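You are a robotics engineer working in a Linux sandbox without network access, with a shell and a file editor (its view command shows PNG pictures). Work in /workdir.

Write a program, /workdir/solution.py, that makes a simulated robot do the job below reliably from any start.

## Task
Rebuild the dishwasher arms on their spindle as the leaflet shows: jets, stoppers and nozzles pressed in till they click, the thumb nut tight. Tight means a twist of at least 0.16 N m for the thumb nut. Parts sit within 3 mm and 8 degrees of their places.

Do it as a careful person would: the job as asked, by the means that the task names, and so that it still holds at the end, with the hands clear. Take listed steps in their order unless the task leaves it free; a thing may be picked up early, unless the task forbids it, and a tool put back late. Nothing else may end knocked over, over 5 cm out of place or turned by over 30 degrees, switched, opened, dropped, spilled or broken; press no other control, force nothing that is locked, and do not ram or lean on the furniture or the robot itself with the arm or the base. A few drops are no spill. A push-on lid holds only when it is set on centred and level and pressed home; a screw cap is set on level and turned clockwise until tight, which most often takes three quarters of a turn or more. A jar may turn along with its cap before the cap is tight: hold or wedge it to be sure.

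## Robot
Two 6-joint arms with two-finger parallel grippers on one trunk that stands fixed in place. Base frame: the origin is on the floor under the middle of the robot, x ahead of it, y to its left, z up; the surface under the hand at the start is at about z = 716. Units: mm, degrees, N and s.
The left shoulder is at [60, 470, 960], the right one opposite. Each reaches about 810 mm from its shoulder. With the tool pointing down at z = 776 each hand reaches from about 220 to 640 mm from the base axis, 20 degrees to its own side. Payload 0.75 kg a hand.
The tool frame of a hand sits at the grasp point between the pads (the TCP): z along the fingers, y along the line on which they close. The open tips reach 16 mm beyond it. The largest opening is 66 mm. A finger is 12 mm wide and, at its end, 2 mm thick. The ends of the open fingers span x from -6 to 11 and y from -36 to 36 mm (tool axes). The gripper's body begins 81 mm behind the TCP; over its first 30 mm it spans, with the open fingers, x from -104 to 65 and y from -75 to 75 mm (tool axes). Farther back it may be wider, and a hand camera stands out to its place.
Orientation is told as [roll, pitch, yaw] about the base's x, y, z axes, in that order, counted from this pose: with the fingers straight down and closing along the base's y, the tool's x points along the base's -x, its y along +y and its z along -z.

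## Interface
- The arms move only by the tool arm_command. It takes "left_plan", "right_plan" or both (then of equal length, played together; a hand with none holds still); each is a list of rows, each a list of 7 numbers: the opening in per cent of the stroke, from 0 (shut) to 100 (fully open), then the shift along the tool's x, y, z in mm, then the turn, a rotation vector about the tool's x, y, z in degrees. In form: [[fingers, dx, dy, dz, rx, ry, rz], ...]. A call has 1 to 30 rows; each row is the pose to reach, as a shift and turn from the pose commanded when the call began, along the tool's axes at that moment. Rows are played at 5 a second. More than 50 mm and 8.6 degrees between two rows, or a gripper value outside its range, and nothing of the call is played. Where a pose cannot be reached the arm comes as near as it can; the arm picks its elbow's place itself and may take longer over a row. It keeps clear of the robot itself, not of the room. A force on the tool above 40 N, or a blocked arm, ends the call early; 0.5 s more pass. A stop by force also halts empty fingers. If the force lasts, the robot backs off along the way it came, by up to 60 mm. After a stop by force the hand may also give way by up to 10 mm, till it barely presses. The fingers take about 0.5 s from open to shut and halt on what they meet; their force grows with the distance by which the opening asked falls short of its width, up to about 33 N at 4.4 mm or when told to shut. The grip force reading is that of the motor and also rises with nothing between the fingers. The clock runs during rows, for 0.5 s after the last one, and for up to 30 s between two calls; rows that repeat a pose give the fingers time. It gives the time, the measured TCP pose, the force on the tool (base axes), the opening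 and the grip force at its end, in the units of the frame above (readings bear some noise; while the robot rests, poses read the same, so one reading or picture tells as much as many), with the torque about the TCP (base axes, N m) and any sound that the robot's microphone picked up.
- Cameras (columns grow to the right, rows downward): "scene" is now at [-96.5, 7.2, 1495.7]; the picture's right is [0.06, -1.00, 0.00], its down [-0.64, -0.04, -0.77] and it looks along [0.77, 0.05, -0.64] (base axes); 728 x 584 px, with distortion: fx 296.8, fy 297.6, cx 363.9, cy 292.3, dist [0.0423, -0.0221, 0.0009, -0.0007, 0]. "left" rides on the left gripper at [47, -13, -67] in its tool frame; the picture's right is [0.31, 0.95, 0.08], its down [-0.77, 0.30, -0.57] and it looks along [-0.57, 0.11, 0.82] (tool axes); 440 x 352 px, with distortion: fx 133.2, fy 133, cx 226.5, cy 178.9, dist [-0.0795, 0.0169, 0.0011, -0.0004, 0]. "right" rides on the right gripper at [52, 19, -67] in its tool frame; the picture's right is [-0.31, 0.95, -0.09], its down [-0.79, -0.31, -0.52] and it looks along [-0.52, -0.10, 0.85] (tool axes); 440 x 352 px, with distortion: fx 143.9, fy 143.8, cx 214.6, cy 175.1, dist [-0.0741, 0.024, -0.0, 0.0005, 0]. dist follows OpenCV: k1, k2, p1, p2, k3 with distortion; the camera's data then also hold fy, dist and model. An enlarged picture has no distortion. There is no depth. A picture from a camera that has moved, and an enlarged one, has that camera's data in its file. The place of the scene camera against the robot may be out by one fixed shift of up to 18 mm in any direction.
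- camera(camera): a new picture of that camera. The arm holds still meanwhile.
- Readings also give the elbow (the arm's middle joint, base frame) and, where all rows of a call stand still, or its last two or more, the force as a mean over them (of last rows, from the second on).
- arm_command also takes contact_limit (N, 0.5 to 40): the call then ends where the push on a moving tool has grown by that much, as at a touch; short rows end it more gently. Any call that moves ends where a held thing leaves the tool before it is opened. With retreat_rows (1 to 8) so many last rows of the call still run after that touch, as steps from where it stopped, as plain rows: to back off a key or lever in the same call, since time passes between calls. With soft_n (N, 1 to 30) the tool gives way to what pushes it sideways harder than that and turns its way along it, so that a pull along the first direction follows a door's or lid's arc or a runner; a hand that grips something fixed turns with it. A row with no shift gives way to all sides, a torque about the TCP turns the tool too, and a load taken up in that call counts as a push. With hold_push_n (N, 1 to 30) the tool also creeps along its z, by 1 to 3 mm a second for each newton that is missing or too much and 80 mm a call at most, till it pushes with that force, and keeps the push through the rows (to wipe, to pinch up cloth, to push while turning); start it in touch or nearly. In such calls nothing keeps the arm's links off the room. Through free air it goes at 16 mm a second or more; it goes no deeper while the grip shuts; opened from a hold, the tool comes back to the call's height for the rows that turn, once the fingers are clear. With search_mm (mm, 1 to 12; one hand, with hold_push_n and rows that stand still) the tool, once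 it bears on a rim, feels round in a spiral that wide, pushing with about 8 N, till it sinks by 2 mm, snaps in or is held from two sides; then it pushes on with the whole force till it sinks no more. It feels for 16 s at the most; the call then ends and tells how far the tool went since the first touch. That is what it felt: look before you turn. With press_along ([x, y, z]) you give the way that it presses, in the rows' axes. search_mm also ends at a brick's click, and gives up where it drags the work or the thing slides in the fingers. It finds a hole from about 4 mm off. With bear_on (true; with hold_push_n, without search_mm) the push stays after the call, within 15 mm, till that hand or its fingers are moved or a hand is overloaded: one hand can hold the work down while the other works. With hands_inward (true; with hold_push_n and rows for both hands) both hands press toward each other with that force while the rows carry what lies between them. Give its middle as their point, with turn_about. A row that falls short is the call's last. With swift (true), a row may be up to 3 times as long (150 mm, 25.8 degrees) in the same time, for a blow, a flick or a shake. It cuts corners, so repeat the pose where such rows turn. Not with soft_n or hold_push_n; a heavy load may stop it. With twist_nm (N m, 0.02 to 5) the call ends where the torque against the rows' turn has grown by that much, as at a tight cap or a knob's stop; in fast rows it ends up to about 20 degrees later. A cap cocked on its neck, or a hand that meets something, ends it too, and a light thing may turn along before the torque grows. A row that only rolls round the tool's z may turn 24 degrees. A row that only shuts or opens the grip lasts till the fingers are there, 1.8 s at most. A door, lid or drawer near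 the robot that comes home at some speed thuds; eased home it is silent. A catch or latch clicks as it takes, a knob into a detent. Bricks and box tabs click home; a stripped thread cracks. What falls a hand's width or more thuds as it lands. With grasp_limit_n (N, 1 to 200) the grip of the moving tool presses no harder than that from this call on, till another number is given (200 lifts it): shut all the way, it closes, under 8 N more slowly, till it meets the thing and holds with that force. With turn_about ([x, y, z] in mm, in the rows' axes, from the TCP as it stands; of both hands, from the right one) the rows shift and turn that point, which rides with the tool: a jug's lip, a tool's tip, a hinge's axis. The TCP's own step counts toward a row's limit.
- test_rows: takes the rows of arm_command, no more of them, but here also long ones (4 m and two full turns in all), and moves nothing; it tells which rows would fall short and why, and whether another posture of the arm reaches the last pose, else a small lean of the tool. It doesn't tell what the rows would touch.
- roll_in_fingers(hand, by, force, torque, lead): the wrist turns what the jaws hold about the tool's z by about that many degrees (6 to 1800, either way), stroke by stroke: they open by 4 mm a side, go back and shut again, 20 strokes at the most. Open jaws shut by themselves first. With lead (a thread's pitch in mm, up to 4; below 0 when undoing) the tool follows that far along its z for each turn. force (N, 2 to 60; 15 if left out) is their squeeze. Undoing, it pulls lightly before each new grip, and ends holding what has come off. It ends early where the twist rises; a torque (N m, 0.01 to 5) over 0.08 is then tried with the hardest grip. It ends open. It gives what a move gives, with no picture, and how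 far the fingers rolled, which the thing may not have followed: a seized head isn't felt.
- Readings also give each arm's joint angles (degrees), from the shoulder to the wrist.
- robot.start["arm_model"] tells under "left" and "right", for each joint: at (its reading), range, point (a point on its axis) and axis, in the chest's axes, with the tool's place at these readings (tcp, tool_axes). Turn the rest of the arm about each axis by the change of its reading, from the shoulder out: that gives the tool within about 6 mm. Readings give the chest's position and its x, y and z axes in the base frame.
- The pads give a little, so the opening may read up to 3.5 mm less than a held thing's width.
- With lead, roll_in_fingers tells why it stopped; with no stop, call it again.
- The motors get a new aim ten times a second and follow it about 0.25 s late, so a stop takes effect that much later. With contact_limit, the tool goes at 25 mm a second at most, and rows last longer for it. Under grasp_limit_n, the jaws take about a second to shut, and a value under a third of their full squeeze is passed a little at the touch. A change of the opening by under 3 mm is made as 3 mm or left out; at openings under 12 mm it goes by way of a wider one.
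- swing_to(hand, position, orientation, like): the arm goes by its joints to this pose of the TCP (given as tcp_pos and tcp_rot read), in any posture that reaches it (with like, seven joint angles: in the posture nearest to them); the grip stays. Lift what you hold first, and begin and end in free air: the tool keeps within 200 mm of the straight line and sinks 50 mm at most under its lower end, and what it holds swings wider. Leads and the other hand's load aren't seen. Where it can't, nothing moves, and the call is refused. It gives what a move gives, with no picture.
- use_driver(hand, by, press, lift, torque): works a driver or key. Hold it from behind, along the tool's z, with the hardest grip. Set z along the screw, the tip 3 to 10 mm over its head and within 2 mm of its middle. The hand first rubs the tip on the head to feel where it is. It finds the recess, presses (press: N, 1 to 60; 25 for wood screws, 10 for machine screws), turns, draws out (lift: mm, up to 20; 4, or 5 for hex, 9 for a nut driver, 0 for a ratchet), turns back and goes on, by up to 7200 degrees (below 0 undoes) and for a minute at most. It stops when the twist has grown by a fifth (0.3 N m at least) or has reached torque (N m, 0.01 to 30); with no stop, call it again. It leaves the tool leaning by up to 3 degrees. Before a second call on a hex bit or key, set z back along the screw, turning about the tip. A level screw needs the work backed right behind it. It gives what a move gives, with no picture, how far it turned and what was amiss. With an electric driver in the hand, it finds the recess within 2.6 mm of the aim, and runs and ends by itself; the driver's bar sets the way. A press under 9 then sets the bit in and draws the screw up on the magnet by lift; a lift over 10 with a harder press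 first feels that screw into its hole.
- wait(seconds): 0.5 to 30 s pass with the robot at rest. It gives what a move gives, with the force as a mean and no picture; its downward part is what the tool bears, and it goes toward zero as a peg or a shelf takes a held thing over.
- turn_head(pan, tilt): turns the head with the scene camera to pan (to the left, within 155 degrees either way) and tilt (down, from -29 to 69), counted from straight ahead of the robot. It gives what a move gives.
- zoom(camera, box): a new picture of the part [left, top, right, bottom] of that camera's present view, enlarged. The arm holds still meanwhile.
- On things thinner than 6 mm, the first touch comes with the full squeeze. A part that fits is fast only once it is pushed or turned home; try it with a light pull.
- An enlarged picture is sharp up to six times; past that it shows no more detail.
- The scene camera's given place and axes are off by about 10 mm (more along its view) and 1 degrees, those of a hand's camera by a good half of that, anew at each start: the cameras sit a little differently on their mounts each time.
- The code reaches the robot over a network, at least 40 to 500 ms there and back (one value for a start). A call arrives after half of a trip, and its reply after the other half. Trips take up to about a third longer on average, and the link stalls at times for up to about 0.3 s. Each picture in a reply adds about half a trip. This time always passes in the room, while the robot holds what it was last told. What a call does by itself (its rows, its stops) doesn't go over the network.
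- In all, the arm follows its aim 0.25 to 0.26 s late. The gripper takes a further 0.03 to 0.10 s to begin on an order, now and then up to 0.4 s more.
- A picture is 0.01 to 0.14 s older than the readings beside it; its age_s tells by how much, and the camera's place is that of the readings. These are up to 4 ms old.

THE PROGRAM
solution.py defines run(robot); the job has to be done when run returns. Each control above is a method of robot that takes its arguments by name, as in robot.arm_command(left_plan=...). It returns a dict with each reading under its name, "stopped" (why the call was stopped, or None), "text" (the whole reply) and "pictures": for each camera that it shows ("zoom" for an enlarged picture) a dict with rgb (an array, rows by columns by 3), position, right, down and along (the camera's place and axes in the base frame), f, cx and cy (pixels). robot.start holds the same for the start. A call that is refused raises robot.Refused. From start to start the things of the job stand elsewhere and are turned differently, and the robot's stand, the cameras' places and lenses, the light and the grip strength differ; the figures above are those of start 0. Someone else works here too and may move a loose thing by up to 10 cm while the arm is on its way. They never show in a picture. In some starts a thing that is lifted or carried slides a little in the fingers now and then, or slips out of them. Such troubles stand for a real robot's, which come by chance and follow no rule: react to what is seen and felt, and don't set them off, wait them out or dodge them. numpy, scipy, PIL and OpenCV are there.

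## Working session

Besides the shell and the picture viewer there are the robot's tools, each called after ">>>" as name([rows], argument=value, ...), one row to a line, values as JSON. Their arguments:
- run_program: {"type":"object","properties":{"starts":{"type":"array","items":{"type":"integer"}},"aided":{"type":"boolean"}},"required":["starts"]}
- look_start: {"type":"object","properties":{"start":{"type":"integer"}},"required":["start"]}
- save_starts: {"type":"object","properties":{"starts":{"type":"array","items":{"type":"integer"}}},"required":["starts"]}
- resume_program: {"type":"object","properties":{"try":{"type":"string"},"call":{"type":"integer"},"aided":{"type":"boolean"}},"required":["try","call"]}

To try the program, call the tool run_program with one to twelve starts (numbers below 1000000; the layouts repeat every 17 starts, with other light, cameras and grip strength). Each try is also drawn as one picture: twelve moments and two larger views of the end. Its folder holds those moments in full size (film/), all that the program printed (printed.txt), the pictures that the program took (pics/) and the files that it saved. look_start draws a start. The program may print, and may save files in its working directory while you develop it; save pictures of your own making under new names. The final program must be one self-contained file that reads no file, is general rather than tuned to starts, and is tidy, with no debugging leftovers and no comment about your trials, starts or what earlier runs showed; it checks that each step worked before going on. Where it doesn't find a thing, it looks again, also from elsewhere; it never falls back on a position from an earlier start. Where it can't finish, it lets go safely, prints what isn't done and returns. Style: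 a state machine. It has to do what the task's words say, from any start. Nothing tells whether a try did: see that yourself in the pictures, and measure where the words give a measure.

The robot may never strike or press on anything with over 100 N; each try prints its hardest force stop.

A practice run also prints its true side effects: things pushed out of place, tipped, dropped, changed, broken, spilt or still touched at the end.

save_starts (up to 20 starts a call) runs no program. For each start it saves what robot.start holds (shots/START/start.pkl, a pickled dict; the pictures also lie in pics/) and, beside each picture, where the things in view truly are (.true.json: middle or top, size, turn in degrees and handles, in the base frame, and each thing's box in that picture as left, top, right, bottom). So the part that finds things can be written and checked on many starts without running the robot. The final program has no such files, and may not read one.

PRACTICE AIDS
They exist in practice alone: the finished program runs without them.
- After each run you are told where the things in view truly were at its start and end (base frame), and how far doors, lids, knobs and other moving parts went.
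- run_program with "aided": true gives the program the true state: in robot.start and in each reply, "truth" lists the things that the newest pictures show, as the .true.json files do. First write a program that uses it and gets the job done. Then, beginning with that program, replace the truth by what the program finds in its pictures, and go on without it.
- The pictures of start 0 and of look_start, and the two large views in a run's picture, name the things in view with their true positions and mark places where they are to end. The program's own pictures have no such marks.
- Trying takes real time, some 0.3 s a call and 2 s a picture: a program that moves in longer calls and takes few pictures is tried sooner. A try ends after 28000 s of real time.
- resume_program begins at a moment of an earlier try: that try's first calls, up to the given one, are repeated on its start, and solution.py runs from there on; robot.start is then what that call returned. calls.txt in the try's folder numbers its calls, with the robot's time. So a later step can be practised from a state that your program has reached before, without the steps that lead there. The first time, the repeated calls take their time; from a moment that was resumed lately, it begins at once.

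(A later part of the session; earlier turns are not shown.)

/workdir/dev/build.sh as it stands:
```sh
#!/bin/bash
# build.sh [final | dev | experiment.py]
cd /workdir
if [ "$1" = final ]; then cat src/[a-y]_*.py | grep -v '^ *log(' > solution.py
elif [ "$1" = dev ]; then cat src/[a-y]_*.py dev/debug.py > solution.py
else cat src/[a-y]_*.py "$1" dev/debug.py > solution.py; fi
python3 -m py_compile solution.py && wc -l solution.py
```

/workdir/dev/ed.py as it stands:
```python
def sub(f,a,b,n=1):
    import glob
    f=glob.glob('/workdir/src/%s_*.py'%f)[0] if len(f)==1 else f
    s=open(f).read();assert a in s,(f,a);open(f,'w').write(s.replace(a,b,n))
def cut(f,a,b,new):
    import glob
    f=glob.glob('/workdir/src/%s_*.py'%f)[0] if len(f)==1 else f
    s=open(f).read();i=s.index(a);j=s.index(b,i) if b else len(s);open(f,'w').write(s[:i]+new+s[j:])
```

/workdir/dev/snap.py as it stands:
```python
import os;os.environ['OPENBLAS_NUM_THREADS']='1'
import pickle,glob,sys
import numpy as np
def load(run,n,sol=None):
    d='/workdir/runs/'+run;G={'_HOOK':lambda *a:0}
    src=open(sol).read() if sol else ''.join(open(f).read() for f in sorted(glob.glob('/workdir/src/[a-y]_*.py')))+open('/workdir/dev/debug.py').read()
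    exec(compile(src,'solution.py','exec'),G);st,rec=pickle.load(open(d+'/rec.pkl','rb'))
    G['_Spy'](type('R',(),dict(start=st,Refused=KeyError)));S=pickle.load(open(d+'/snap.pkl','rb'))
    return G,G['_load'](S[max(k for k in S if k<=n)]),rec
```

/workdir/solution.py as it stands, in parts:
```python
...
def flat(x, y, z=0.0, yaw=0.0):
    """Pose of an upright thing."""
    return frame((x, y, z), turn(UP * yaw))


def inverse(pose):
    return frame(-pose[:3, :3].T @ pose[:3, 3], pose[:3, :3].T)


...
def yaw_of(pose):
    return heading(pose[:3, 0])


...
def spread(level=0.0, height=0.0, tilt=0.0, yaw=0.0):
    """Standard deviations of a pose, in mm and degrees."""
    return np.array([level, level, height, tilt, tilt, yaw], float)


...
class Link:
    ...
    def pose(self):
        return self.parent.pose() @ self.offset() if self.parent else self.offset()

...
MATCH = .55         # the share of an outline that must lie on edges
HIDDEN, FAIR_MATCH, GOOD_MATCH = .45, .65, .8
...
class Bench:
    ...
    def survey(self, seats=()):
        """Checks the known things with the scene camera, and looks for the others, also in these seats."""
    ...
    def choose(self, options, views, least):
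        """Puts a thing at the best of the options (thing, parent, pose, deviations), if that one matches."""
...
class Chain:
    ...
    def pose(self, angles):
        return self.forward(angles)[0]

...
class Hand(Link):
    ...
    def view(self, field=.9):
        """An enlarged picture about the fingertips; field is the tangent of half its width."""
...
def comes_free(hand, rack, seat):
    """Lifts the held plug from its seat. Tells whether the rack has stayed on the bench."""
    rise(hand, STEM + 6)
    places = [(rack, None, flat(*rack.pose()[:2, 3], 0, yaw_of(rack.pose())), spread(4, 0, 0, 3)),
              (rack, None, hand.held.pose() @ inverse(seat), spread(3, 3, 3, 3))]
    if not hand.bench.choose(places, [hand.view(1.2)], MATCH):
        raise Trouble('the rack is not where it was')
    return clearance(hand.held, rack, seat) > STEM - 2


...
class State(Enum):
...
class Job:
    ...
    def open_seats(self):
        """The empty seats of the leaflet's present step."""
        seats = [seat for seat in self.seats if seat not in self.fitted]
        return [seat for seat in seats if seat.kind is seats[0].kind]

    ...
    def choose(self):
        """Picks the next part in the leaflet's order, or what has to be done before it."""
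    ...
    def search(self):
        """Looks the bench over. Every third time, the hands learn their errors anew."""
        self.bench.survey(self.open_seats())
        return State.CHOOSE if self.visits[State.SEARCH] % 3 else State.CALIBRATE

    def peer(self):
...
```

```bash
cd /workdir/runs; L=$(for d in 058_* 060_* 052_start2 054_start36; do [ -f $d/log.txt -a -f $d/snap.pkl -a -d $d/pics ] && echo $d; done); cd ../dev; time timeout 570 python3 cf.py $L
```

```text
161
{-1.0: 0, -0.9: 0, -0.8: 3, -0.7: 8, -0.6: 4, -0.5: 0, -0.4: 0, -0.3: 0, -0.2: 0, -0.1: 22, -0.0: 97, 0.1: 6, 0.2: 5, 0.3: 6, 0.4: 5, 0.5: 3, 0.6: 1, 0.7: 1, 0.8: 0, 0.9: 0}
060_start512217 525 jet [ 0.23  5.    0.    0.    0.97  4.   -1.7   0.75]
060_start7 542 jet [ 0.18  5.    0.    0.    0.92  4.   -1.44  1.16]
058_start116 252 jet [0.25 5.   0.   5.95 0.95 5.   0.02 0.48]
058_start125 279 jet [ 0.22  5.    0.    0.    0.92  5.   -0.1   0.13]
058_start124 474 jet [ 0.3   4.   -0.    7.16  0.99  4.   -0.38  1.19]
058_start115 230 jet [0.32 3.   0.   0.14 1.   3.   0.55 0.6 ]
052_start2 269 jet [0.31 4.   0.   4.7  0.99 4.   0.63 0.63]
058_start114 319 jet [ 0.25  5.   -0.    7.7   0.93  4.    0.22  0.08]
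058_start112 227 jet [ 0.3   4.   -0.    2.59  0.94  4.    0.23  0.92]
054_start36 235 jet [ 0.32  4.   -0.    6.16  0.95  4.    0.12  0.6 ]
060_start140015 254 jet [ 0.19  5.    0.    0.    0.81  5.   -0.3   0.69]
060_start105 225 jet [0.29 5.   0.   0.   0.88 5.   0.21 0.98]
058_start113 337 jet [ 0.39  3.   -0.    5.74  0.94  3.    1.48  2.2 ]
058_start111 256 jet [ 0.33  4.    0.    4.    0.87  4.   -0.86  1.12]
058_start110 387 jet [ 0.48  2.    0.    3.54  1.    3.   -0.14  1.04]
060_start140015 1436 nozzle [  0.87   1.     0.     1.68   0.96   1.   -14.94   1.17]
058_start114 348 nozzle [  0.93   4.    -0.     2.7    0.95   4.   -16.39   2.25]
058_start113 1269 nozzle [  0.99   1.    -0.     0.68   1.     1.   -14.72   1.95]
060_start140015 1381 nozzle [  0.96   2.     0.     1.33   0.98   2.   -14.16   0.29]
060_start105 671 jet [  0.96   5.    -0.     2.78   0.98   5.   -14.37   3.11]
054_start36 339 nozzle [  0.96   3.     0.     2.32   0.97   3.   -14.57   1.18]
054_start36 415 stopper [  0.94   3.     0.     1.52   0.95   3.   -14.68   0.8 ]
058_start124 376 jet [  0.92   4.     0.     1.86   0.92   4.   -15.91   2.62]
054_start36 633 jet [  0.95   5.     0.     2.86   0.96   5.   -17.85   3.54]
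058_start125 961 jet [  0.99   3.     0.     1.93   1.     3.   -18.03   2.1 ]
060_start105 327 stopper [  0.98   5.    -0.     1.39   0.98   5.   -14.8    1.12]
060_start140015 837 jet [  0.94   3.    -0.     1.35   0.94   3.   -14.37   2.07]
052_start2 299 nozzle [  0.96   5.    -0.     3.     0.96   6.   -16.27   3.05]
058_start124 265 jet [  0.96   3.     0.     2.08   0.96   3.   -16.89   1.58]
060_start105 1271 nozzle [  0.97   2.    -0.     1.3    0.97   2.   -17.09   1.63]
058_start114 936 jet [  0.94   3.     0.     1.88   0.95   3.   -16.41   1.73]
058_start112 256 nozzle [  0.99   4.     0.     2.52   0.99   4.   -15.88   2.76]
058_start125 785 jet [  0.97   4.     0.     1.64   0.97   4.   -16.25   1.91]
058_start113 1157 nozzle [  0.97   4.    -0.     0.16   0.97   4.   -15.7    1.01]
060_start140015 358 stopper [  0.97   4.    -0.     2.06   0.97   4.   -17.06   3.11]
060_start512217 553 nozzle [  0.91   5.     0.     2.59   0.91   5.   -18.8    2.42]
058_start110 225 jet [  1.     4.    -0.     1.25   1.     4.   -14.41   0.7 ]
058_start110 279 jet [  1.     4.     0.     2.8    1.     4.   -15.88   2.11]
058_start110 329 jet [  1.     4.    -0.     3.43   1.     4.   -17.55   3.56]
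058_start110 419 nozzle [  0.98   4.    -0.     3.68   0.98   4.   -14.99   2.15]
058_start110 496 stopper [  1.     4.     0.     2.58   1.     4.   -15.95   1.86]
058_start110 899 stopper [  1.     1.    -0.     2.99   1.     1.   -10.32   0.8 ]
058_start110 1130 nozzle [  1.     2.     0.     2.77   1.     2.   -14.73   2.13]
058_start110 1186 nozzle [  1.     1.    -0.     2.2    1.     1.   -10.14   4.49]
058_start110 1236 nozzle [  1.     1.    -0.     2.41   1.     1.   -16.41   0.89]
058_start111 398 stopper [  1.     3.    -0.     0.9    1.     3.   -16.98   1.2 ]
058_start111 1363 nozzle [  1.     1.    -0.     1.54   1.     1.   -14.95   1.18]
058_start111 1424 nozzle [  1.     1.     0.     0.88   1.     1.   -17.58   1.41]
058_start112 368 stopper [  0.98   4.    -0.     2.22   0.98   4.   -15.83   3.03]
058_start112 721 jet [  1.     1.    -0.     1.24   1.     1.   -13.21   1.76]
058_start112 817 jet [  1.     2.    -0.     2.33   1.     1.   -14.98   2.76]
058_start112 913 jet [  1.     2.    -0.     1.72   1.     2.   -14.3    1.24]
058_start112 1459 nozzle [  1.     1.    -0.     1.52   1.     1.   -16.11   1.86]
058_start113 872 stopper [  1.     1.    -0.     3.57   1.     1.   -13.82   4.34]
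058_start113 1318 nozzle [  1.     1.    -0.     1.92   1.     1.   -17.09   1.72]
058_start114 464 stopper [  0.94   3.     0.     2.02   0.94   3.   -16.59   1.73]
058_start114 986 jet [  1.     2.    -0.     1.72   1.     2.   -18.01   2.54]
058_start114 1452 nozzle [  1.     1.    -0.     0.25   1.     1.   -15.67   1.41]
058_start114 1507 nozzle [  0.96   1.     0.     0.51   0.96   1.   -17.99   1.07]
058_start115 654 jet [  1.     4.    -0.     2.11   1.     4.   -20.55   3.4 ]
058_start115 1143 nozzle [  1.     3.    -0.     1.97   1.     3.   -14.68   1.06]
058_start116 281 nozzle [  1.     4.    -0.     2.15   1.     4.   -16.38   1.84]
058_start116 319 nozzle [  1.     3.    -0.     3.64   1.     3.   -18.66   3.66]
058_start116 642 jet [  0.97   3.     0.     1.61   0.97   3.   -14.84   0.69]
058_start116 702 jet [  1.     3.     0.     2.04   1.     3.   -17.33   1.66]
058_start116 845 jet [  1.     2.     0.     0.71   1.     2.   -16.41   1.38]
058_start116 1409 nozzle [  1.     1.     0.     0.79   1.     1.   -16.02   2.76]
058_start124 424 jet [  0.96   2.     0.     1.76   0.96   2.   -15.86   0.99]
058_start124 912 stopper [  1.     1.    -0.     3.03   1.     1.   -15.01   1.62]
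058_start124 1270 nozzle [  1.     1.     0.     1.08   1.     1.   -16.87   2.19]
058_start125 308 nozzle [  0.98   4.    -0.     2.59   0.98   4.   -15.93   1.83]
058_start125 423 stopper [  1.     4.     0.     2.94   1.     4.   -14.27   2.55]
058_start125 1571 nozzle [  1.     1.    -0.     1.47   1.     1.   -15.28   0.95]
060_start105 765 jet [  0.99   4.     0.     1.89   0.99   4.   -16.47   1.74]
060_start105 872 stopper [  1.     1.     0.     2.66   1.     1.   -16.     2.45]
060_start105 1450 nozzle [  1.     1.    -0.     0.99   1.     1.   -13.9    1.39]
060_start140015 955 stopper [  1.     1.    -0.     1.77   1.     1.   -10.62   1.66]
060_start140015 1277 nozzle [  1.     2.    -0.     1.28   1.     2.   -16.93   2.12]
060_start512217 300 jet [  0.91   2.    -0.     2.61   0.91   2.   -15.12   1.93]
060_start512217 471 jet [ 1.    1.    0.    3.09  1.    1.   -7.75  4.01]
060_start512217 590 nozzle [  1.     3.     0.     3.85   1.     3.   -14.4    3.02]
060_start512217 663 stopper [  1.     3.    -0.     1.22   1.     3.   -15.12   0.74]
060_start512217 947 stopper [  1.     1.     0.     2.23   1.     1.   -14.54   1.48]
060_start512217 1223 nozzle [  1.     2.    -0.     1.4    1.     2.   -15.33   0.89]
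060_start7 392 jet [  0.92   4.     0.     3.41   0.92   4.   -14.34   2.96]
060_start7 499 jet [ 1.    1.    0.    5.12  1.    1.   -8.81  5.71]
060_start7 571 nozzle [  0.92   5.    -0.     1.89   0.92   5.   -17.39   0.94]
060_start7 683 stopper [  0.98   4.     0.     2.26   0.98   4.   -15.28   1.04]
060_start7 999 stopper [  1.     1.     0.     1.16   1.     1.   -16.57   2.34]
060_start7 1317 nozzle [  1.     1.     0.     1.41   1.     1.   -14.39   1.17]
052_start2 336 nozzle [  0.95   3.    -0.     2.77   0.95   3.   -15.06   2.04]
052_start2 564 jet [  0.99   4.     0.     2.44   0.99   4.   -14.73   2.2 ]
052_start2 723 jet [  1.     2.    -0.     2.33   1.     2.   -16.4    3.1 ]
052_start2 812 jet [  1.     3.    -0.     2.39   1.     3.   -14.65   1.42]
052_start2 898 jet [  1.     1.    -0.     2.36   1.     1.   -13.62   5.38]
052_start2 981 stopper [  1.     2.     0.     2.35   1.     2.   -15.08   1.74]
052_start2 1043 stopper [  1.     1.    -0.     2.95   1.     1.   -15.07   3.76]
052_start2 1503 nozzle [  1.     1.     0.     1.68   1.     1.   -15.72   1.08]
054_start36 301 nozzle [ 1.    1.    0.    1.5   1.    1.   -6.95  3.68]
054_start36 561 jet [  0.99   4.    -0.     2.31   0.99   4.   -12.23   0.51]
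054_start36 725 jet [  1.     3.     0.     2.57   1.     3.   -13.79   2.56]
054_start36 813 jet [  1.     2.    -0.     2.1    1.     2.   -15.74   1.97]
054_start36 1045 stopper [  1.     1.     0.     3.18   1.     1.   -14.9    2.79]
054_start36 1515 nozzle [  1.     1.     0.     2.02   1.     1.   -16.89   1.  ]
058_start112 630 jet [  0.92   5.    -0.     3.1    0.92   5.   -16.19   2.55]
058_start113 401 stopper [  0.97   6.    -0.     1.98   0.97   6.   -16.49   1.26]
060_start7 232 jet [  0.91   4.    -0.     1.66   0.91   4.   -14.06   0.82]
060_start512217 390 jet [  0.97   3.    -0.     2.3    0.97   3.   -14.76   1.1 ]
052_start2 373 nozzle [  0.96   4.     0.     1.97   0.96   4.   -13.88   1.72]
058_start116 397 stopper [  0.95   4.    -0.     1.94   0.95   4.   -17.97   2.64]
060_start512217 242 jet [  0.96   3.     0.     1.37   0.96   3.   -14.73   1.74]
058_start113 222 jet [  0.93   3.    -0.     1.31   0.93   3.   -14.94   1.22]
058_start115 334 stopper [  0.97   4.    -0.     2.15   0.97   4.   -18.07   1.78]
058_start124 507 nozzle [  0.98   5.     0.     2.59   0.98   5.   -16.6    1.8 ]
060_start140015 284 nozzle [  0.91   4.    -0.     2.07   0.91   4.   -14.02   2.14]
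060_start7 294 jet [  0.9    3.    -0.     3.38   0.9    3.   -14.76   2.36]
058_start124 545 nozzle [  0.98   4.    -0.     1.45   0.98   4.   -16.1    1.63]
060_start140015 694 jet [  0.93   5.    -0.     2.68   0.93   5.   -14.61   2.71]
058_start125 680 jet [  0.98   6.    -0.     1.56   0.98   6.   -15.98   0.87]
060_start105 254 nozzle [  0.93   4.     0.     2.61   0.93   4.   -14.39   2.45]
058_start113 274 jet [  0.82   4.     0.     2.46   0.81   4.   -15.34   2.65]
052_start2 633 jet [  0.87   4.    -0.     3.59   0.87   4.   -17.01   3.7 ]
060_start7 609 nozzle [  0.94   4.     0.     1.76   0.93   4.   -17.23   1.43]
058_start111 285 nozzle [  0.98   4.    -0.     2.82   0.97   4.   -16.18   3.17]
058_start115 259 nozzle [  0.98   4.    -0.     2.19   0.97   4.   -16.26   2.03]
060_start7 1228 nozzle [  1.     2.    -0.     2.14   0.99   2.   -14.11   1.21]
058_start114 385 nozzle [  0.99   2.     0.     2.85   0.97   2.   -15.65   2.32]
054_start36 264 nozzle [  0.95   5.    -0.     3.7    0.94   5.   -15.09   2.83]
058_start124 325 jet [  0.92   3.     0.     1.16   0.91   3.   -13.53   1.87]
058_start113 1215 nozzle [  1.     1.     0.     1.13   0.95   1.   -10.01   4.93]
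060_start140015 781 jet [  0.94   4.    -0.     2.48   0.88   4.   -15.18   2.45]
058_start115 700 jet [  1.     3.    -0.     1.3    0.92   3.   -17.78   3.12]
058_start111 988 stopper [ 1.    1.    0.    2.7   0.91  1.   -9.4  10.13]
058_start125 870 jet [  1.     2.     0.     2.78   0.91   2.   -14.42   2.69]
real	3m21.926s
user	6m19.583s
sys	0m5.829s
```

```bash
cd /workdir/dev; cat > /tmp/e6.py <<'EOF'
from ed import *
sub('j', """    places = [(rack, None, flat(*rack.pose()[:2, 3], 0, yaw_of(rack.pose())), spread(4, 0, 0, 3)),
              (rack, None, hand.held.pose() @ inverse(seat), spread(3, 3, 3, 3))]
    if not hand.bench.choose(places, [hand.view(1.2)], MATCH):
""", """    views = [hand.view(1.2)]
    stayed = rack, None, flat(*rack.pose()[:2, 3], 0, yaw_of(rack.pose())), spread(4, 0, 0, 3)
    lifted = rack, None, hand.held.pose() @ inverse(seat), spread(3, 3, 3, 3)
    if not (hand.bench.choose([stayed], views, GOOD_MATCH) or hand.bench.choose([stayed, lifted], views, MATCH)):
""")
sub('k', """        \"\"\"Looks the bench over. Every third time, the hands learn their errors anew.\"\"\"
        self.bench.survey(self.open_seats())
        return State.CHOOSE if self.visits[State.SEARCH] % 3 else State.CALIBRATE
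""", """        \"\"\"Looks the bench over. Every third time, the hands' errors and which plugs sit tight are learnt anew.\"\"\"
        self.bench.survey(self.open_seats())
        if self.visits[State.SEARCH] % 3:
            return State.CHOOSE
        self.tight.clear()
        return State.CALIBRATE
""")
EOF
PYTHONPATH=. python3 /tmp/e6.py; cd /workdir; dev/build.sh final; python3 dev/lint.py | tail -3; cp -r src /tmp/src_062; cp solution.py /tmp/solution_062.py; df -h /workdir | tail -1; python3 -c "print([(s,s%17) for s in [2052,2053,2054,2055,2056,2059,31416,57721,141421,271828,693147,915965]])"
```

```text
2332 solution.py
unused in outline {'spacing'}
unread attrs set()
undefined set()
/dev/vda        252G   21G   61G  26% /
[(2052, 12), (2053, 13), (2054, 14), (2055, 15), (2056, 16), (2059, 2), (31416, 0), (57721, 6), (141421, 15), (271828, 15), (693147, 6), (915965, 5)]
```

>>> run_program(starts=[2052,2053,2054,2055,2056,2059,31416,57721,141421,271828,693147,915965])

```text
start 2052: the program ran to its end; ended at 3539 s after 2586 calls; force stops 1, the hardest at 42 N; side effects: none; picture: runs/062_start2052/film.png
truly, at the start (base frame, mm): thrust washer middle [593.0, 94.0, 724.0], turned -107.0 degrees; wash arm middle [536.0, -151.0, 734.0], turned -106.0 degrees; spacer bush middle [594.0, -451.0, 729.0], turned -134.0 degrees; rinse arm middle [594.0, -215.0, 731.0], turned -89.0 degrees; wash jet middle [355.0, 96.0, 738.0], turned 51.0 degrees; wash jet middle [373.0, 56.0, 738.0], turned -40.0 degrees; wash jet middle [396.0, 115.0, 738.0], turned 17.0 degrees; wash jet middle [436.0, 134.0, 738.0], turned 59.0 degrees; wash jet middle [466.0, -459.0, 738.0], turned 25.0 degrees; wash jet middle [416.0, -421.0,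 738.0], turned 79.0 degrees; clean-out stopper middle [505.0, -409.0, 738.0], turned -8.0 degrees; clean-out stopper middle [511.0, -453.0, 738.0], turned -44.0 degrees; rinse nozzle middle [422.0, -465.0, 738.0], turned -53.0 degrees; rinse nozzle middle [455.0, 94.0, 738.0], turned 171.0 degrees; rinse nozzle middle [461.0, -415.0, 738.0], turned -53.0 degrees; rinse nozzle middle [414.0, 75.0, 738.0], turned 68.0 degrees
truly, at the end (base frame, mm): thrust washer middle [467.0, -154.0, 759.0], turned 143.0 degrees; wash arm middle [466.0, -153.0, 775.0], turned -102.0 degrees; rinse arm middle [467.0, -154.0, 814.0], turned -135.0 degrees; wash jet middle [478.0, -100.0, 783.0], turned 31.0 degrees; wash jet middle [455.0, -207.0, 783.0], turned -50.0 degrees; wash jet middle [487.0, -61.0, 783.0], turned -21.0 degrees; wash jet middle [495.0, -21.0, 783.0], turned 5.0 degrees; wash jet middle [446.0, -246.0, 783.0], turned 103.0 degrees; wash jet middle [437.0, -285.0, 783.0], turned 161.0 degrees; clean-out stopper middle [429.0, -323.0, 783.0], turned 93.0 degrees; clean-out stopper middle [504.0, 17.0, 783.0], turned 95.0 degrees; rinse nozzle middle [414.0, -206.0, 821.0], turned -51.0 degrees; rinse nozzle middle [566.0, -54.0, 821.0], turned 131.0 degrees; rinse nozzle middle [368.0, -252.0, 821.0], turned -75.0 degrees; rinse nozzle middle [520.0, -101.0, 821.0], turned 19.0 degrees; thumb nut middle [366.0, 24.0, 737.0], turned 67.0 degrees
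Not done: 1 x thumb nut not fitted, the wash arm is not in line, the rinse arm is not in line. Last trouble: the thumb nut is not where it should be.

start 2053: the program ran to its end; ended at 2077 s after 1869 calls; force stops 0; side effects: none; picture: runs/062_start2053/film.png
truly, at the start (base frame, mm): thrust washer middle [635.0, 89.0, 730.0], turned -109.0 degrees; wash arm middle [555.0, -173.0, 740.0], turned -84.0 degrees; spacer bush middle [496.0, -478.0, 735.0], turned -111.0 degrees; rinse arm middle [626.0, -174.0, 737.0], turned -80.0 degrees; wash jet middle [463.0, 78.0, 744.0], turned -47.0 degrees; wash jet middle [367.0, -330.0, 745.0], turned -148.0 degrees; wash jet middle [407.0, 107.0, 744.0], turned 89.0 degrees; wash jet middle [420.0, 65.0, 744.0], turned 163.0 degrees; wash jet middle [311.0, -360.0, 744.0], turned 149.0 degrees; wash jet middle [324.0, -318.0, 744.0], turned 90.0 degrees; clean-out stopper middle [410.0, -343.0, 744.0], turned 57.0 degrees; clean-out stopper middle [398.0, -385.0, 744.0], turned -157.0 degrees; rinse nozzle middle [355.0, -373.0, 744.0], turned -84.0 degrees; rinse nozzle middle [450.0, 120.0, 744.0], turned 122.0 degrees; rinse nozzle middle [364.0, 94.0, 744.0], turned 169.0 degrees; rinse nozzle middle [377.0, 52.0, 744.0], turned -87.0 degrees
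truly, at the end (base frame, mm): thrust washer middle [483.0, -162.0, 765.0], turned 126.0 degrees; wash arm middle [483.0, -162.0, 781.0], turned -93.0 degrees; spacer bush middle [482.0, -162.0, 802.0], turned -87.0 degrees; rinse arm middle [482.0, -162.0, 820.0], turned -94.0 degrees; wash jet middle [488.0, -68.0, 789.0], turned -101.0 degrees; wash jet middle [479.0, -217.0, 789.0], turned -10.0 degrees; wash jet middle [491.0, -28.0, 789.0], turned 82.0 degrees; wash jet middle [486.0, -107.0, 789.0], turned 144.0 degrees; wash jet middle [477.0, -257.0, 789.0], turned -50.0 degrees; wash jet middle [475.0, -297.0, 789.0], turned -159.0 degrees; clean-out stopper middle [472.0, -336.0, 789.0], turned 179.0 degrees; clean-out stopper middle [493.0, 11.0, 789.0], turned -21.0 degrees; rinse nozzle middle [472.0, -302.0, 827.0], turned -80.0 degrees; rinse nozzle middle [493.0, -23.0, 827.0], turned 101.0 degrees; rinse nozzle middle [488.0, -87.0, 827.0], turned 156.0 degrees; rinse nozzle middle [477.0, -237.0, 827.0], turned -117.0 degrees
The spray arms are rebuilt.

start 2054: the program ran to its end; ended at 2075 s after 1947 calls; force stops 2, the hardest at 50 N; side effects: none; picture: runs/062_start2054/film.png
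truly, at the start (base frame, mm): thrust washer middle [536.0, 107.0, 726.0], turned -110.0 degrees; wash arm middle [522.0, -167.0, 736.0], turned -82.0 degrees; spacer bush middle [611.0, 28.0, 731.0], turned -58.0 degrees; rinse arm middle [626.0, -193.0, 733.0], turned -85.0 degrees; wash jet middle [352.0, 55.0, 740.0], turned -125.0 degrees; wash jet middle [384.0, 24.0, 740.0], turned -124.0 degrees; wash jet middle [415.0, 119.0, 740.0], turned 44.0 degrees; wash jet middle [406.0, -454.0, 740.0], turned 102.0 degrees; wash jet middle [411.0, -411.0, 740.0], turned 7.0 degrees; wash jet middle [446.0, 88.0, 740.0], turned 21.0 degrees; clean-out stopper middle [456.0, -416.0, 740.0], turned 27.0 degrees; clean-out stopper middle [451.0, -460.0, 740.0], turned -59.0 degrees; rinse nozzle middle [367.0, -405.0, 740.0], turned -150.0 degrees; rinse nozzle middle [361.0, -449.0, 740.0], turned 0.0 degrees; rinse nozzle middle [384.0, 87.0, 740.0], turned 31.0 degrees; rinse nozzle middle [415.0, 56.0, 740.0], turned 71.0 degrees
truly, at the end (base frame, mm): thrust washer middle [453.0, -164.0, 761.0], turned -154.0 degrees; wash arm middle [454.0, -164.0, 777.0], turned 85.0 degrees; spacer bush middle [453.0, -164.0, 798.0], turned 166.0 degrees; rinse arm middle [453.0, -164.0, 816.0], turned -95.0 degrees; wash jet middle [459.0, -110.0, 785.0], turned -106.0 degrees; wash jet middle [448.0, -219.0, 785.0], turned -134.0 degrees; wash jet middle [466.0, -30.0, 785.0], turned 3.0 degrees; wash jet middle [445.0, -259.0, 785.0], turned -69.0 degrees; wash jet middle [441.0, -299.0, 785.0], turned 108.0 degrees; wash jet middle [462.0, -70.0, 785.0], turned -22.0 degrees; clean-out stopper middle [437.0, -338.0, 785.0], turned 150.0 degrees; clean-out stopper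 middle [470.0, 9.0, 785.0], turned 79.0 degrees; rinse nozzle middle [439.0, -303.0, 823.0], turned -100.0 degrees; rinse nozzle middle [446.0, -239.0, 823.0], turned 32.0 degrees; rinse nozzle middle [466.0, -25.0, 823.0], turned 19.0 degrees; rinse nozzle middle [460.0, -89.0, 823.0], turned 79.0 degrees
The spray arms are rebuilt.

start 2055: the program ran to its end; ended at 2806 s after 2197 calls; force stops 0; side effects: none; picture: runs/062_start2055/film.png
truly, at the start (base frame, mm): thrust washer middle [519.0, 42.0, 722.0], turned -114.0 degrees; wash arm middle [545.0, -168.0, 732.0], turned -106.0 degrees; spacer bush middle [510.0, -422.0, 727.0], turned -126.0 degrees; rinse arm middle [617.0, -176.0, 729.0], turned -100.0 degrees; wash jet middle [402.0, 160.0, 736.0], turned 60.0 degrees; wash jet middle [397.0, -405.0, 736.0], turned -38.0 degrees; wash jet middle [435.0, 129.0, 736.0], turned 96.0 degrees; wash jet middle [346.0, -369.0, 736.0], turned -159.0 degrees; wash jet middle [353.0, -413.0, 736.0], turned -128.0 degrees; wash jet middle [390.0, -362.0, 736.0], turned 84.0 degrees; clean-out stopper middle [434.0, -355.0, 736.0], turned 27.0 degrees; clean-out stopper middle [441.0, -398.0, 736.0], turned -160.0 degrees; rinse nozzle middle [404.0, 97.0, 736.0], turned -114.0 degrees; rinse nozzle middle [467.0, 97.0, 736.0], turned -33.0 degrees; rinse nozzle middle [437.0, 66.0, 736.0], turned -24.0 degrees; rinse nozzle middle [372.0, 128.0, 736.0], turned -158.0 degrees
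truly, at the end (base frame, mm): thrust washer middle [465.0, -160.0, 757.0], turned 175.0 degrees; wash arm middle [466.0, -160.0, 773.0], turned 85.0 degrees; spacer bush middle [465.0, -160.0, 794.0], turned -103.0 degrees; rinse arm middle [465.0, -160.0, 812.0], turned -95.0 degrees; wash jet middle [478.0, -26.0, 781.0], turned 30.0 degrees; wash jet middle [471.0, -106.0, 781.0], turned 38.0 degrees; wash jet middle [474.0, -66.0, 781.0], turned 44.0 degrees; wash jet middle [453.0, -295.0, 781.0], turned -80.0 degrees; wash jet middle [457.0, -255.0, 781.0], turned -30.0 degrees; wash jet middle [461.0, -215.0, 781.0], turned -169.0 degrees; clean-out stopper middle [481.0, 13.0, 781.0], turned 141.0 degrees; clean-out stopper middle [450.0, -334.0, 781.0], turned -64.0 degrees; rinse nozzle middle [472.0, -85.0, 819.0], turned -128.0 degrees; rinse nozzle middle [458.0, -235.0, 820.0], turned 8.0 degrees; rinse nozzle middle [452.0, -299.0, 819.0], turned -46.0 degrees; rinse nozzle middle [478.0, -21.0, 819.0], turned -170.0 degrees
The spray arms are rebuilt.

start 2056: the program ran to its end; ended at 2133 s after 1926 calls; force stops 0; side effects: none; picture: runs/062_start2056/film.png
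truly, at the start (base frame, mm): thrust washer middle [630.0, 163.0, 729.0], turned -107.0 degrees; wash arm middle [556.0, -108.0, 739.0], turned -87.0 degrees; spacer bush middle [522.0, 267.0, 734.0], turned -75.0 degrees; rinse arm middle [607.0, -57.0, 736.0], turned -89.0 degrees; wash jet middle [360.0, 196.0, 743.0], turned 104.0 degrees; wash jet middle [390.0, -333.0, 743.0], turned 129.0 degrees; wash jet middle [364.0, -390.0, 743.0], turned 3.0 degrees; wash jet middle [343.0, 156.0, 743.0], turned -109.0 degrees; wash jet middle [443.0, 162.0, 743.0], turned 9.0 degrees; wash jet middle [406.0, -374.0, 743.0], turned 95.0 degrees; clean-out stopper middle [432.0, -317.0, 743.0], turned -134.0 degrees; clean-out stopper middle [448.0, -358.0, 743.0], turned -44.0 degrees; rinse nozzle middle [348.0, -349.0, 743.0], turned 106.0 degrees; rinse nozzle middle [402.0, 179.0, 743.0], turned -152.0 degrees; rinse nozzle middle [385.0, 138.0, 743.0], turned -132.0 degrees; rinse nozzle middle [426.0, 121.0, 743.0], turned -32.0 degrees
truly, at the end (base frame, mm): thrust washer middle [476.0, -103.0, 764.0], turned -167.0 degrees; wash arm middle [476.0, -103.0, 780.0], turned -85.0 degrees; spacer bush middle [475.0, -103.0, 801.0], turned -146.0 degrees; rinse arm middle [476.0, -103.0, 819.0], turned -85.0 degrees; wash jet middle [465.0, 32.0, 788.0], turned 89.0 degrees; wash jet middle [484.0, -198.0, 788.0], turned -57.0 degrees; wash jet middle [487.0, -237.0, 788.0], turned 93.0 degrees; wash jet middle [471.0, -48.0, 788.0], turned -149.0 degrees; wash jet middle [468.0, -8.0, 788.0], turned -3.0 degrees; wash jet middle [480.0, -158.0, 788.0], turned -80.0 degrees; clean-out stopper middle [490.0, -276.0, 788.0], turned -32.0 degrees; clean-out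 stopper middle [461.0, 71.0, 788.0], turned 48.0 degrees; rinse nozzle middle [487.0, -242.0, 826.0], turned 102.0 degrees; rinse nozzle middle [464.0, 37.0, 827.0], turned -159.0 degrees; rinse nozzle middle [470.0, -28.0, 827.0], turned 167.0 degrees; rinse nozzle middle [481.0, -178.0, 827.0], turned -72.0 degrees
The spray arms are rebuilt.

start 2059: the program ran to its end; ended at 2953 s after 2130 calls; force stops 0; side effects: none; picture: runs/062_start2059/film.png
truly, at the start (base frame, mm): thrust washer middle [486.0, 51.0, 723.0], turned -82.0 degrees; wash arm middle [608.0, -208.0, 733.0], turned -92.0 degrees; spacer bush middle [647.0, 81.0, 728.0], turned -67.0 degrees; rinse arm middle [545.0, -173.0, 730.0], turned -96.0 degrees; wash jet middle [344.0, 121.0, 737.0], turned 115.0 degrees; wash jet middle [361.0, 81.0, 737.0], turned -139.0 degrees; wash jet middle [386.0, 139.0, 737.0], turned -62.0 degrees; wash jet middle [403.0, 98.0, 737.0], turned 23.0 degrees; wash jet middle [427.0, 156.0, 737.0], turned 4.0 degrees; wash jet middle [363.0, -438.0, 737.0], turned -83.0 degrees; clean-out stopper middle [393.0, -404.0, 737.0], turned -67.0 degrees; clean-out stopper middle [426.0, -433.0, 737.0], turned -170.0 degrees; rinse nozzle middle [444.0, 115.0, 737.0], turned -142.0 degrees; rinse nozzle middle [367.0, -501.0, 737.0], turned -173.0 degrees; rinse nozzle middle [334.0, -472.0, 737.0], turned 155.0 degrees; rinse nozzle middle [396.0, -467.0, 737.0], turned 88.0 degrees
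truly, at the end (base frame, mm): thrust washer middle [465.0, -179.0, 758.0], turned -174.0 degrees; wash arm middle [465.0, -179.0, 774.0], turned -95.0 degrees; spacer bush middle [465.0, -179.0, 795.0], turned 174.0 degrees; rinse arm middle [465.0, -179.0, 813.0], turned -95.0 degrees; wash jet middle [470.0, -124.0, 782.0], turned 138.0 degrees; wash jet middle [457.0, -274.0, 782.0], turned -175.0 degrees; wash jet middle [473.0, -84.0, 782.0], turned -88.0 degrees; wash jet middle [460.0, -234.0, 782.0], turned 43.0 degrees; wash jet middle [476.0, -45.0, 782.0], turned -43.0 degrees; wash jet middle [453.0, -314.0, 782.0], turned -52.0 degrees; clean-out stopper middle [450.0, -352.0, 782.0], turned 5.0 degrees; clean-out stopper middle [480.0, -6.0, 782.0], turned -85.0 degrees; rinse nozzle middle [477.0, -39.0, 820.0], turned -174.0 degrees; rinse nozzle middle [458.0, -254.0, 820.0], turned -126.0 degrees; rinse nozzle middle [471.0, -104.0, 820.0], turned -154.0 degrees; rinse nozzle middle [453.0, -318.0, 820.0], turned 117.0 degrees
The spray arms are rebuilt.

start 31416: the program ran to its end; ended at 2504 s after 1812 calls; force stops 1, the hardest at 40 N; side effects: none; picture: runs/062_start31416/film.png
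truly, at the start (base frame, mm): thrust washer middle [644.0, 125.0, 719.0], turned -57.0 degrees; wash arm middle [578.0, -95.0, 729.0], turned -99.0 degrees; spacer bush middle [511.0, 129.0, 724.0], turned -75.0 degrees; rinse arm middle [655.0, -119.0, 726.0], turned -96.0 degrees; wash jet middle [449.0, -437.0, 733.0], turned -52.0 degrees; wash jet middle [468.0, -397.0, 733.0], turned 75.0 degrees; wash jet middle [409.0, -418.0, 733.0], turned 62.0 degrees; wash jet middle [432.0, 196.0, 733.0], turned -122.0 degrees; wash jet middle [459.0, 139.0, 733.0], turned -38.0 degrees; wash jet middle [474.0, 181.0, 733.0], turned -157.0 degrees; clean-out stopper middle [375.0, 170.0, 733.0], turned 126.0 degrees; clean-out stopper middle [389.0, 211.0, 733.0], turned -65.0 degrees; rinse nozzle middle [368.0, -398.0, 733.0], turned 20.0 degrees; rinse nozzle middle [387.0, -359.0, 733.0], turned -50.0 degrees; rinse nozzle middle [417.0, 155.0, 733.0], turned -90.0 degrees; rinse nozzle middle [427.0, -378.0, 733.0], turned -61.0 degrees
truly, at the end (base frame, mm): thrust washer middle [496.0, -120.0, 754.0], turned 94.0 degrees; wash arm middle [497.0, -121.0, 770.0], turned -87.0 degrees; spacer bush middle [496.0, -120.0, 791.0], turned -145.0 degrees; rinse arm middle [497.0, -120.0, 809.0], turned -87.0 degrees; wash jet middle [503.0, -255.0, 778.0], turned -46.0 degrees; wash jet middle [499.0, -176.0, 778.0], turned 122.0 degrees; wash jet middle [501.0, -216.0, 778.0], turned 97.0 degrees; wash jet middle [490.0, 14.0, 778.0], turned -156.0 degrees; wash jet middle [494.0, -66.0, 778.0], turned -73.0 degrees; wash jet middle [492.0, -26.0, 778.0], turned 179.0 degrees; clean-out stopper middle [505.0, -294.0, 778.0], turned 78.0 degrees; clean-out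 stopper middle [489.0, 53.0, 778.0], turned -108.0 degrees; rinse nozzle middle [504.0, -260.0, 816.0], turned 27.0 degrees; rinse nozzle middle [493.0, -45.0, 816.0], turned -60.0 degrees; rinse nozzle middle [490.0, 20.0, 816.0], turned -106.0 degrees; rinse nozzle middle [500.0, -195.0, 816.0], turned -40.0 degrees
The spray arms are rebuilt.

start 57721: the program ran to its end; ended at 2494 s after 2136 calls; force stops 0; side effects: none; picture: runs/062_start57721/film.png
truly, at the start (base frame, mm): thrust washer middle [578.0, 67.0, 719.0], turned -78.0 degrees; wash arm middle [558.0, -159.0, 729.0], turned -97.0 degrees; spacer bush middle [576.0, 162.0, 724.0], turned -103.0 degrees; rinse arm middle [622.0, -165.0, 726.0], turned -92.0 degrees; wash jet middle [456.0, -482.0, 733.0], turned -44.0 degrees; wash jet middle [441.0, 67.0, 733.0], turned 58.0 degrees; wash jet middle [395.0, -467.0, 733.0], turned -11.0 degrees; wash jet middle [423.0, 107.0, 733.0], turned 128.0 degrees; wash jet middle [506.0, 143.0, 733.0], turned -11.0 degrees; wash jet middle [523.0, 103.0, 733.0], turned 15.0 degrees; clean-out stopper middle [473.0, -421.0, 733.0], turned -99.0 degrees; clean-out stopper middle [495.0, -459.0, 733.0], turned -68.0 degrees; rinse nozzle middle [434.0, -444.0, 733.0], turned 64.0 degrees; rinse nozzle middle [417.0, -505.0, 733.0], turned -24.0 degrees; rinse nozzle middle [482.0, 85.0, 733.0], turned -4.0 degrees; rinse nozzle middle [465.0, 125.0, 733.0], turned 57.0 degrees
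truly, at the end (base frame, mm): thrust washer middle [460.0, -159.0, 754.0], turned -169.0 degrees; wash arm middle [460.0, -159.0, 770.0], turned -92.0 degrees; spacer bush middle [460.0, -159.0, 791.0], turned -162.0 degrees; rinse arm middle [460.0, -159.0, 809.0], turned -92.0 degrees; wash jet middle [457.0, -254.0, 778.0], turned 115.0 degrees; wash jet middle [458.0, -214.0, 778.0], turned 32.0 degrees; wash jet middle [455.0, -294.0, 778.0], turned 52.0 degrees; wash jet middle [466.0, -24.0, 778.0], turned -25.0 degrees; wash jet middle [464.0, -64.0, 778.0], turned -6.0 degrees; wash jet middle [462.0, -104.0, 778.0], turned -54.0 degrees; clean-out stopper middle [454.0, -333.0, 778.0], turned -13.0 degrees; clean-out stopper middle [467.0, 15.0, 778.0], turned 37.0 degrees; rinse nozzle middle [457.0, -234.0, 816.0], turned 103.0 degrees; rinse nozzle middle [454.0, -299.0, 816.0], turned 12.0 degrees; rinse nozzle middle [463.0, -84.0, 816.0], turned -73.0 degrees; rinse nozzle middle [465.0, -19.0, 816.0], turned 43.0 degrees
The spray arms are rebuilt.

start 141421: the program ran to its end; ended at 2509 s after 2127 calls; force stops 1, the hardest at 145 N; side effects: none; picture: runs/062_start141421/film.png
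truly, at the start (base frame, mm): thrust washer middle [519.0, 42.0, 722.0], turned -114.0 degrees; wash arm middle [545.0, -168.0, 732.0], turned -106.0 degrees; spacer bush middle [510.0, -421.0, 727.0], turned -126.0 degrees; rinse arm middle [617.0, -176.0, 729.0], turned -100.0 degrees; wash jet middle [402.0, 160.0, 736.0], turned 60.0 degrees; wash jet middle [397.0, -405.0, 736.0], turned -38.0 degrees; wash jet middle [435.0, 129.0, 736.0], turned 96.0 degrees; wash jet middle [346.0, -369.0, 736.0], turned -159.0 degrees; wash jet middle [353.0, -412.0, 736.0], turned -128.0 degrees; wash jet middle [390.0, -362.0, 736.0], turned 84.0 degrees; clean-out stopper middle [434.0, -354.0, 736.0], turned 27.0 degrees; clean-out stopper middle [442.0, -398.0, 736.0], turned -160.0 degrees; rinse nozzle middle [404.0, 97.0, 736.0], turned -114.0 degrees; rinse nozzle middle [467.0, 98.0, 736.0], turned -33.0 degrees; rinse nozzle middle [437.0, 66.0, 736.0], turned -24.0 degrees; rinse nozzle middle [372.0, 128.0, 736.0], turned -158.0 degrees
truly, at the end (base frame, mm): thrust washer middle [466.0, -160.0, 757.0], turned 122.0 degrees; wash arm middle [465.0, -160.0, 773.0], turned 85.0 degrees; spacer bush middle [465.0, -160.0, 794.0], turned -113.0 degrees; rinse arm middle [465.0, -159.0, 812.0], turned -95.0 degrees; wash jet middle [477.0, -25.0, 781.0], turned 70.0 degrees; wash jet middle [470.0, -105.0, 781.0], turned 92.0 degrees; wash jet middle [474.0, -65.0, 781.0], turned 54.0 degrees; wash jet middle [453.0, -294.0, 781.0], turned -58.0 degrees; wash jet middle [457.0, -254.0, 781.0], turned -1.0 degrees; wash jet middle [460.0, -215.0, 781.0], turned -160.0 degrees; clean-out stopper middle [450.0, -333.0, 781.0], turned 127.0 degrees; clean-out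 stopper middle [481.0, 14.0, 781.0], turned -42.0 degrees; rinse nozzle middle [458.0, -234.0, 819.0], turned -164.0 degrees; rinse nozzle middle [472.0, -85.0, 819.0], turned -87.0 degrees; rinse nozzle middle [452.0, -299.0, 820.0], turned -85.0 degrees; rinse nozzle middle [478.0, -20.0, 819.0], turned -171.0 degrees
The spray arms are rebuilt.

start 271828: the program ran to its end; ended at 2369 s after 1953 calls; force stops 0; side effects: none; picture: runs/062_start271828/film.png
truly, at the start (base frame, mm): thrust washer middle [519.0, 42.0, 722.0], turned -114.0 degrees; wash arm middle [545.0, -168.0, 732.0], turned -106.0 degrees; spacer bush middle [510.0, -422.0, 727.0], turned -126.0 degrees; rinse arm middle [617.0, -176.0, 729.0], turned -100.0 degrees; wash jet middle [402.0, 160.0, 736.0], turned 60.0 degrees; wash jet middle [397.0, -405.0, 736.0], turned -38.0 degrees; wash jet middle [435.0, 129.0, 736.0], turned 96.0 degrees; wash jet middle [346.0, -369.0, 736.0], turned -159.0 degrees; wash jet middle [353.0, -413.0, 736.0], turned -128.0 degrees; wash jet middle [390.0, -362.0, 736.0], turned 84.0 degrees; clean-out stopper middle [434.0, -355.0, 736.0], turned 27.0 degrees; clean-out stopper middle [441.0, -398.0, 736.0], turned -160.0 degrees; rinse nozzle middle [404.0, 97.0, 736.0], turned -114.0 degrees; rinse nozzle middle [467.0, 97.0, 736.0], turned -33.0 degrees; rinse nozzle middle [437.0, 66.0, 736.0], turned -24.0 degrees; rinse nozzle middle [372.0, 128.0, 736.0], turned -158.0 degrees
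truly, at the end (base frame, mm): thrust washer middle [465.0, -160.0, 757.0], turned 115.0 degrees; wash arm middle [466.0, -160.0, 773.0], turned 85.0 degrees; spacer bush middle [465.0, -160.0, 794.0], turned -106.0 degrees; rinse arm middle [465.0, -160.0, 812.0], turned -95.0 degrees; wash jet middle [478.0, -26.0, 781.0], turned 80.0 degrees; wash jet middle [470.0, -106.0, 781.0], turned 67.0 degrees; wash jet middle [474.0, -66.0, 781.0], turned 42.0 degrees; wash jet middle [454.0, -295.0, 781.0], turned -74.0 degrees; wash jet middle [457.0, -255.0, 781.0], turned 8.0 degrees; wash jet middle [461.0, -215.0, 781.0], turned -59.0 degrees; clean-out stopper middle [481.0, 13.0, 781.0], turned 141.0 degrees; clean-out stopper middle [450.0, -334.0, 781.0], turned -56.0 degrees; rinse nozzle middle [472.0, -85.0, 820.0], turned -177.0 degrees; rinse nozzle middle [459.0, -235.0, 819.0], turned -113.0 degrees; rinse nozzle middle [453.0, -300.0, 820.0], turned -53.0 degrees; rinse nozzle middle [478.0, -21.0, 819.0], turned -170.0 degrees
The spray arms are rebuilt.

start 693147: the program ran to its end; ended at 2237 s after 2007 calls; force stops 0; side effects: none; picture: runs/062_start693147/film.png
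truly, at the start (base frame, mm): thrust washer middle [578.0, 67.0, 719.0], turned -78.0 degrees; wash arm middle [558.0, -159.0, 729.0], turned -97.0 degrees; spacer bush middle [576.0, 162.0, 724.0], turned -103.0 degrees; rinse arm middle [622.0, -164.0, 726.0], turned -92.0 degrees; wash jet middle [456.0, -482.0, 733.0], turned -44.0 degrees; wash jet middle [441.0, 67.0, 733.0], turned 58.0 degrees; wash jet middle [395.0, -467.0, 733.0], turned -11.0 degrees; wash jet middle [423.0, 107.0, 733.0], turned 128.0 degrees; wash jet middle [506.0, 143.0, 733.0], turned -11.0 degrees; wash jet middle [523.0, 103.0, 733.0], turned 15.0 degrees; clean-out stopper middle [473.0, -421.0, 733.0], turned -99.0 degrees; clean-out stopper middle [495.0, -459.0, 733.0], turned -68.0 degrees; rinse nozzle middle [434.0, -444.0, 733.0], turned 64.0 degrees; rinse nozzle middle [418.0, -505.0, 733.0], turned -24.0 degrees; rinse nozzle middle [482.0, 85.0, 733.0], turned -4.0 degrees; rinse nozzle middle [464.0, 125.0, 733.0], turned 57.0 degrees
truly, at the end (base frame, mm): thrust washer middle [461.0, -158.0, 754.0], turned -167.0 degrees; wash arm middle [461.0, -159.0, 770.0], turned -92.0 degrees; spacer bush middle [461.0, -159.0, 791.0], turned -163.0 degrees; rinse arm middle [460.0, -159.0, 809.0], turned -92.0 degrees; wash jet middle [457.0, -254.0, 778.0], turned 92.0 degrees; wash jet middle [459.0, -214.0, 778.0], turned 44.0 degrees; wash jet middle [456.0, -294.0, 778.0], turned 51.0 degrees; wash jet middle [464.0, -64.0, 778.0], turned 94.0 degrees; wash jet middle [466.0, -24.0, 778.0], turned -13.0 degrees; wash jet middle [463.0, -104.0, 778.0], turned -30.0 degrees; clean-out stopper middle [454.0, -333.0, 778.0], turned -15.0 degrees; clean-out stopper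 middle [467.0, 15.0, 778.0], turned 24.0 degrees; rinse nozzle middle [457.0, -233.0, 816.0], turned 103.0 degrees; rinse nozzle middle [455.0, -298.0, 816.0], turned 13.0 degrees; rinse nozzle middle [463.0, -84.0, 816.0], turned -39.0 degrees; rinse nozzle middle [466.0, -19.0, 816.0], turned 53.0 degrees
The spray arms are rebuilt.

start 915965: the program ran to its end; ended at 2310 s after 1798 calls; force stops 0; side effects: none; picture: runs/062_start915965/film.png
truly, at the start (base frame, mm): thrust washer middle [601.0, 76.0, 725.0], turned -73.0 degrees; wash arm middle [614.0, -158.0, 735.0], turned -86.0 degrees; spacer bush middle [580.0, -470.0, 730.0], turned -95.0 degrees; rinse arm middle [550.0, -150.0, 732.0], turned -83.0 degrees; wash jet middle [294.0, -455.0, 739.0], turned 38.0 degrees; wash jet middle [382.0, -438.0, 739.0], turned -3.0 degrees; wash jet middle [338.0, -447.0, 739.0], turned -111.0 degrees; wash jet middle [391.0, -481.0, 739.0], turned 2.0 degrees; wash jet middle [348.0, 39.0, 740.0], turned 108.0 degrees; wash jet middle [370.0, 76.0, 739.0], turned 134.0 degrees; clean-out stopper middle [448.0, 31.0, 739.0], turned -2.0 degrees; clean-out stopper middle [425.0, -7.0, 739.0], turned 12.0 degrees; rinse nozzle middle [346.0, -490.0, 739.0], turned 42.0 degrees; rinse nozzle middle [386.0, 16.0, 739.0], turned 109.0 degrees; rinse nozzle middle [409.0, 53.0, 739.0], turned -161.0 degrees; rinse nozzle middle [302.0, -499.0, 739.0], turned -103.0 degrees
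truly, at the end (base frame, mm): thrust washer middle [466.0, -156.0, 760.0], turned -179.0 degrees; wash arm middle [466.0, -156.0, 776.0], turned -93.0 degrees; spacer bush middle [466.0, -156.0, 797.0], turned -68.0 degrees; rinse arm middle [466.0, -156.0, 815.0], turned -93.0 degrees; wash jet middle [462.0, -251.0, 784.0], turned 84.0 degrees; wash jet middle [469.0, -101.0, 784.0], turned 54.0 degrees; wash jet middle [464.0, -211.0, 784.0], turned -53.0 degrees; wash jet middle [460.0, -291.0, 784.0], turned 28.0 degrees; wash jet middle [473.0, -21.0, 784.0], turned -84.0 degrees; wash jet middle [471.0, -61.0, 784.0], turned -62.0 degrees; clean-out stopper middle [458.0, -330.0, 784.0], turned 128.0 degrees; clean-out stopper middle [474.0, 18.0, 784.0], turned 168.0 degrees; rinse nozzle middle [463.0, -231.0, 822.0], turned 77.0 degrees; rinse nozzle middle [469.0, -81.0, 822.0], turned 63.0 degrees; rinse nozzle middle [472.0, -16.0, 822.0], turned 150.0 degrees; rinse nozzle middle [460.0, -296.0, 822.0], turned -67.0 degrees
The spray arms are rebuilt.
```

```bash
cd /workdir; python3 dev/fin.py 062; grep -n -i "force\|stop" runs/062_start141421/calls.txt | head; grep -n "328" runs/052_start13/log.txt | grep -i force | cut -c1-300
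```

```text
141421 recoveries at ['444'] pull waits 47 []
2052 recoveries at ['613', '1131', '1304', '1700', '1720', '1802', '1936', '2040', '2149', '2195', '2239', '2316', '2359', '2397', '2483', '2524', '2582'] pull waits 24 []
2053 recoveries at [] pull waits 44 []
2054 recoveries at ['1609', '1613'] pull waits 22 []
2055 recoveries at [] pull waits 43 []
2056 recoveries at [] pull waits 36 []
2059 recoveries at ['1473'] pull waits 9 []
271828 recoveries at ['49', '1619'] pull waits 45 []
31416 recoveries at ['872'] pull waits 36 []
57721 recoveries at ['838', '961', '1198', '1647'] pull waits 24 []
693147 recoveries at ['728', '1199'] pull waits 24 []
915965 recoveries at [] pull waits 26 []
682:[412] arm_ r 2 [43  0  0  0]  -> [496.0, -295.6, 840.2] F [-1  0 -7] w 28.5 stopped in row 1 (right hand): the force on the tool passed its limit at 328 N (the readings are from after the stop); the commanded pose is now the measured one 
683:[412] TROUBLE the right arm stopped in row 1 (right hand): the force on the tool passed its limit at 328 N (the readings are from after the stop); the commanded pose is now the measured one
```

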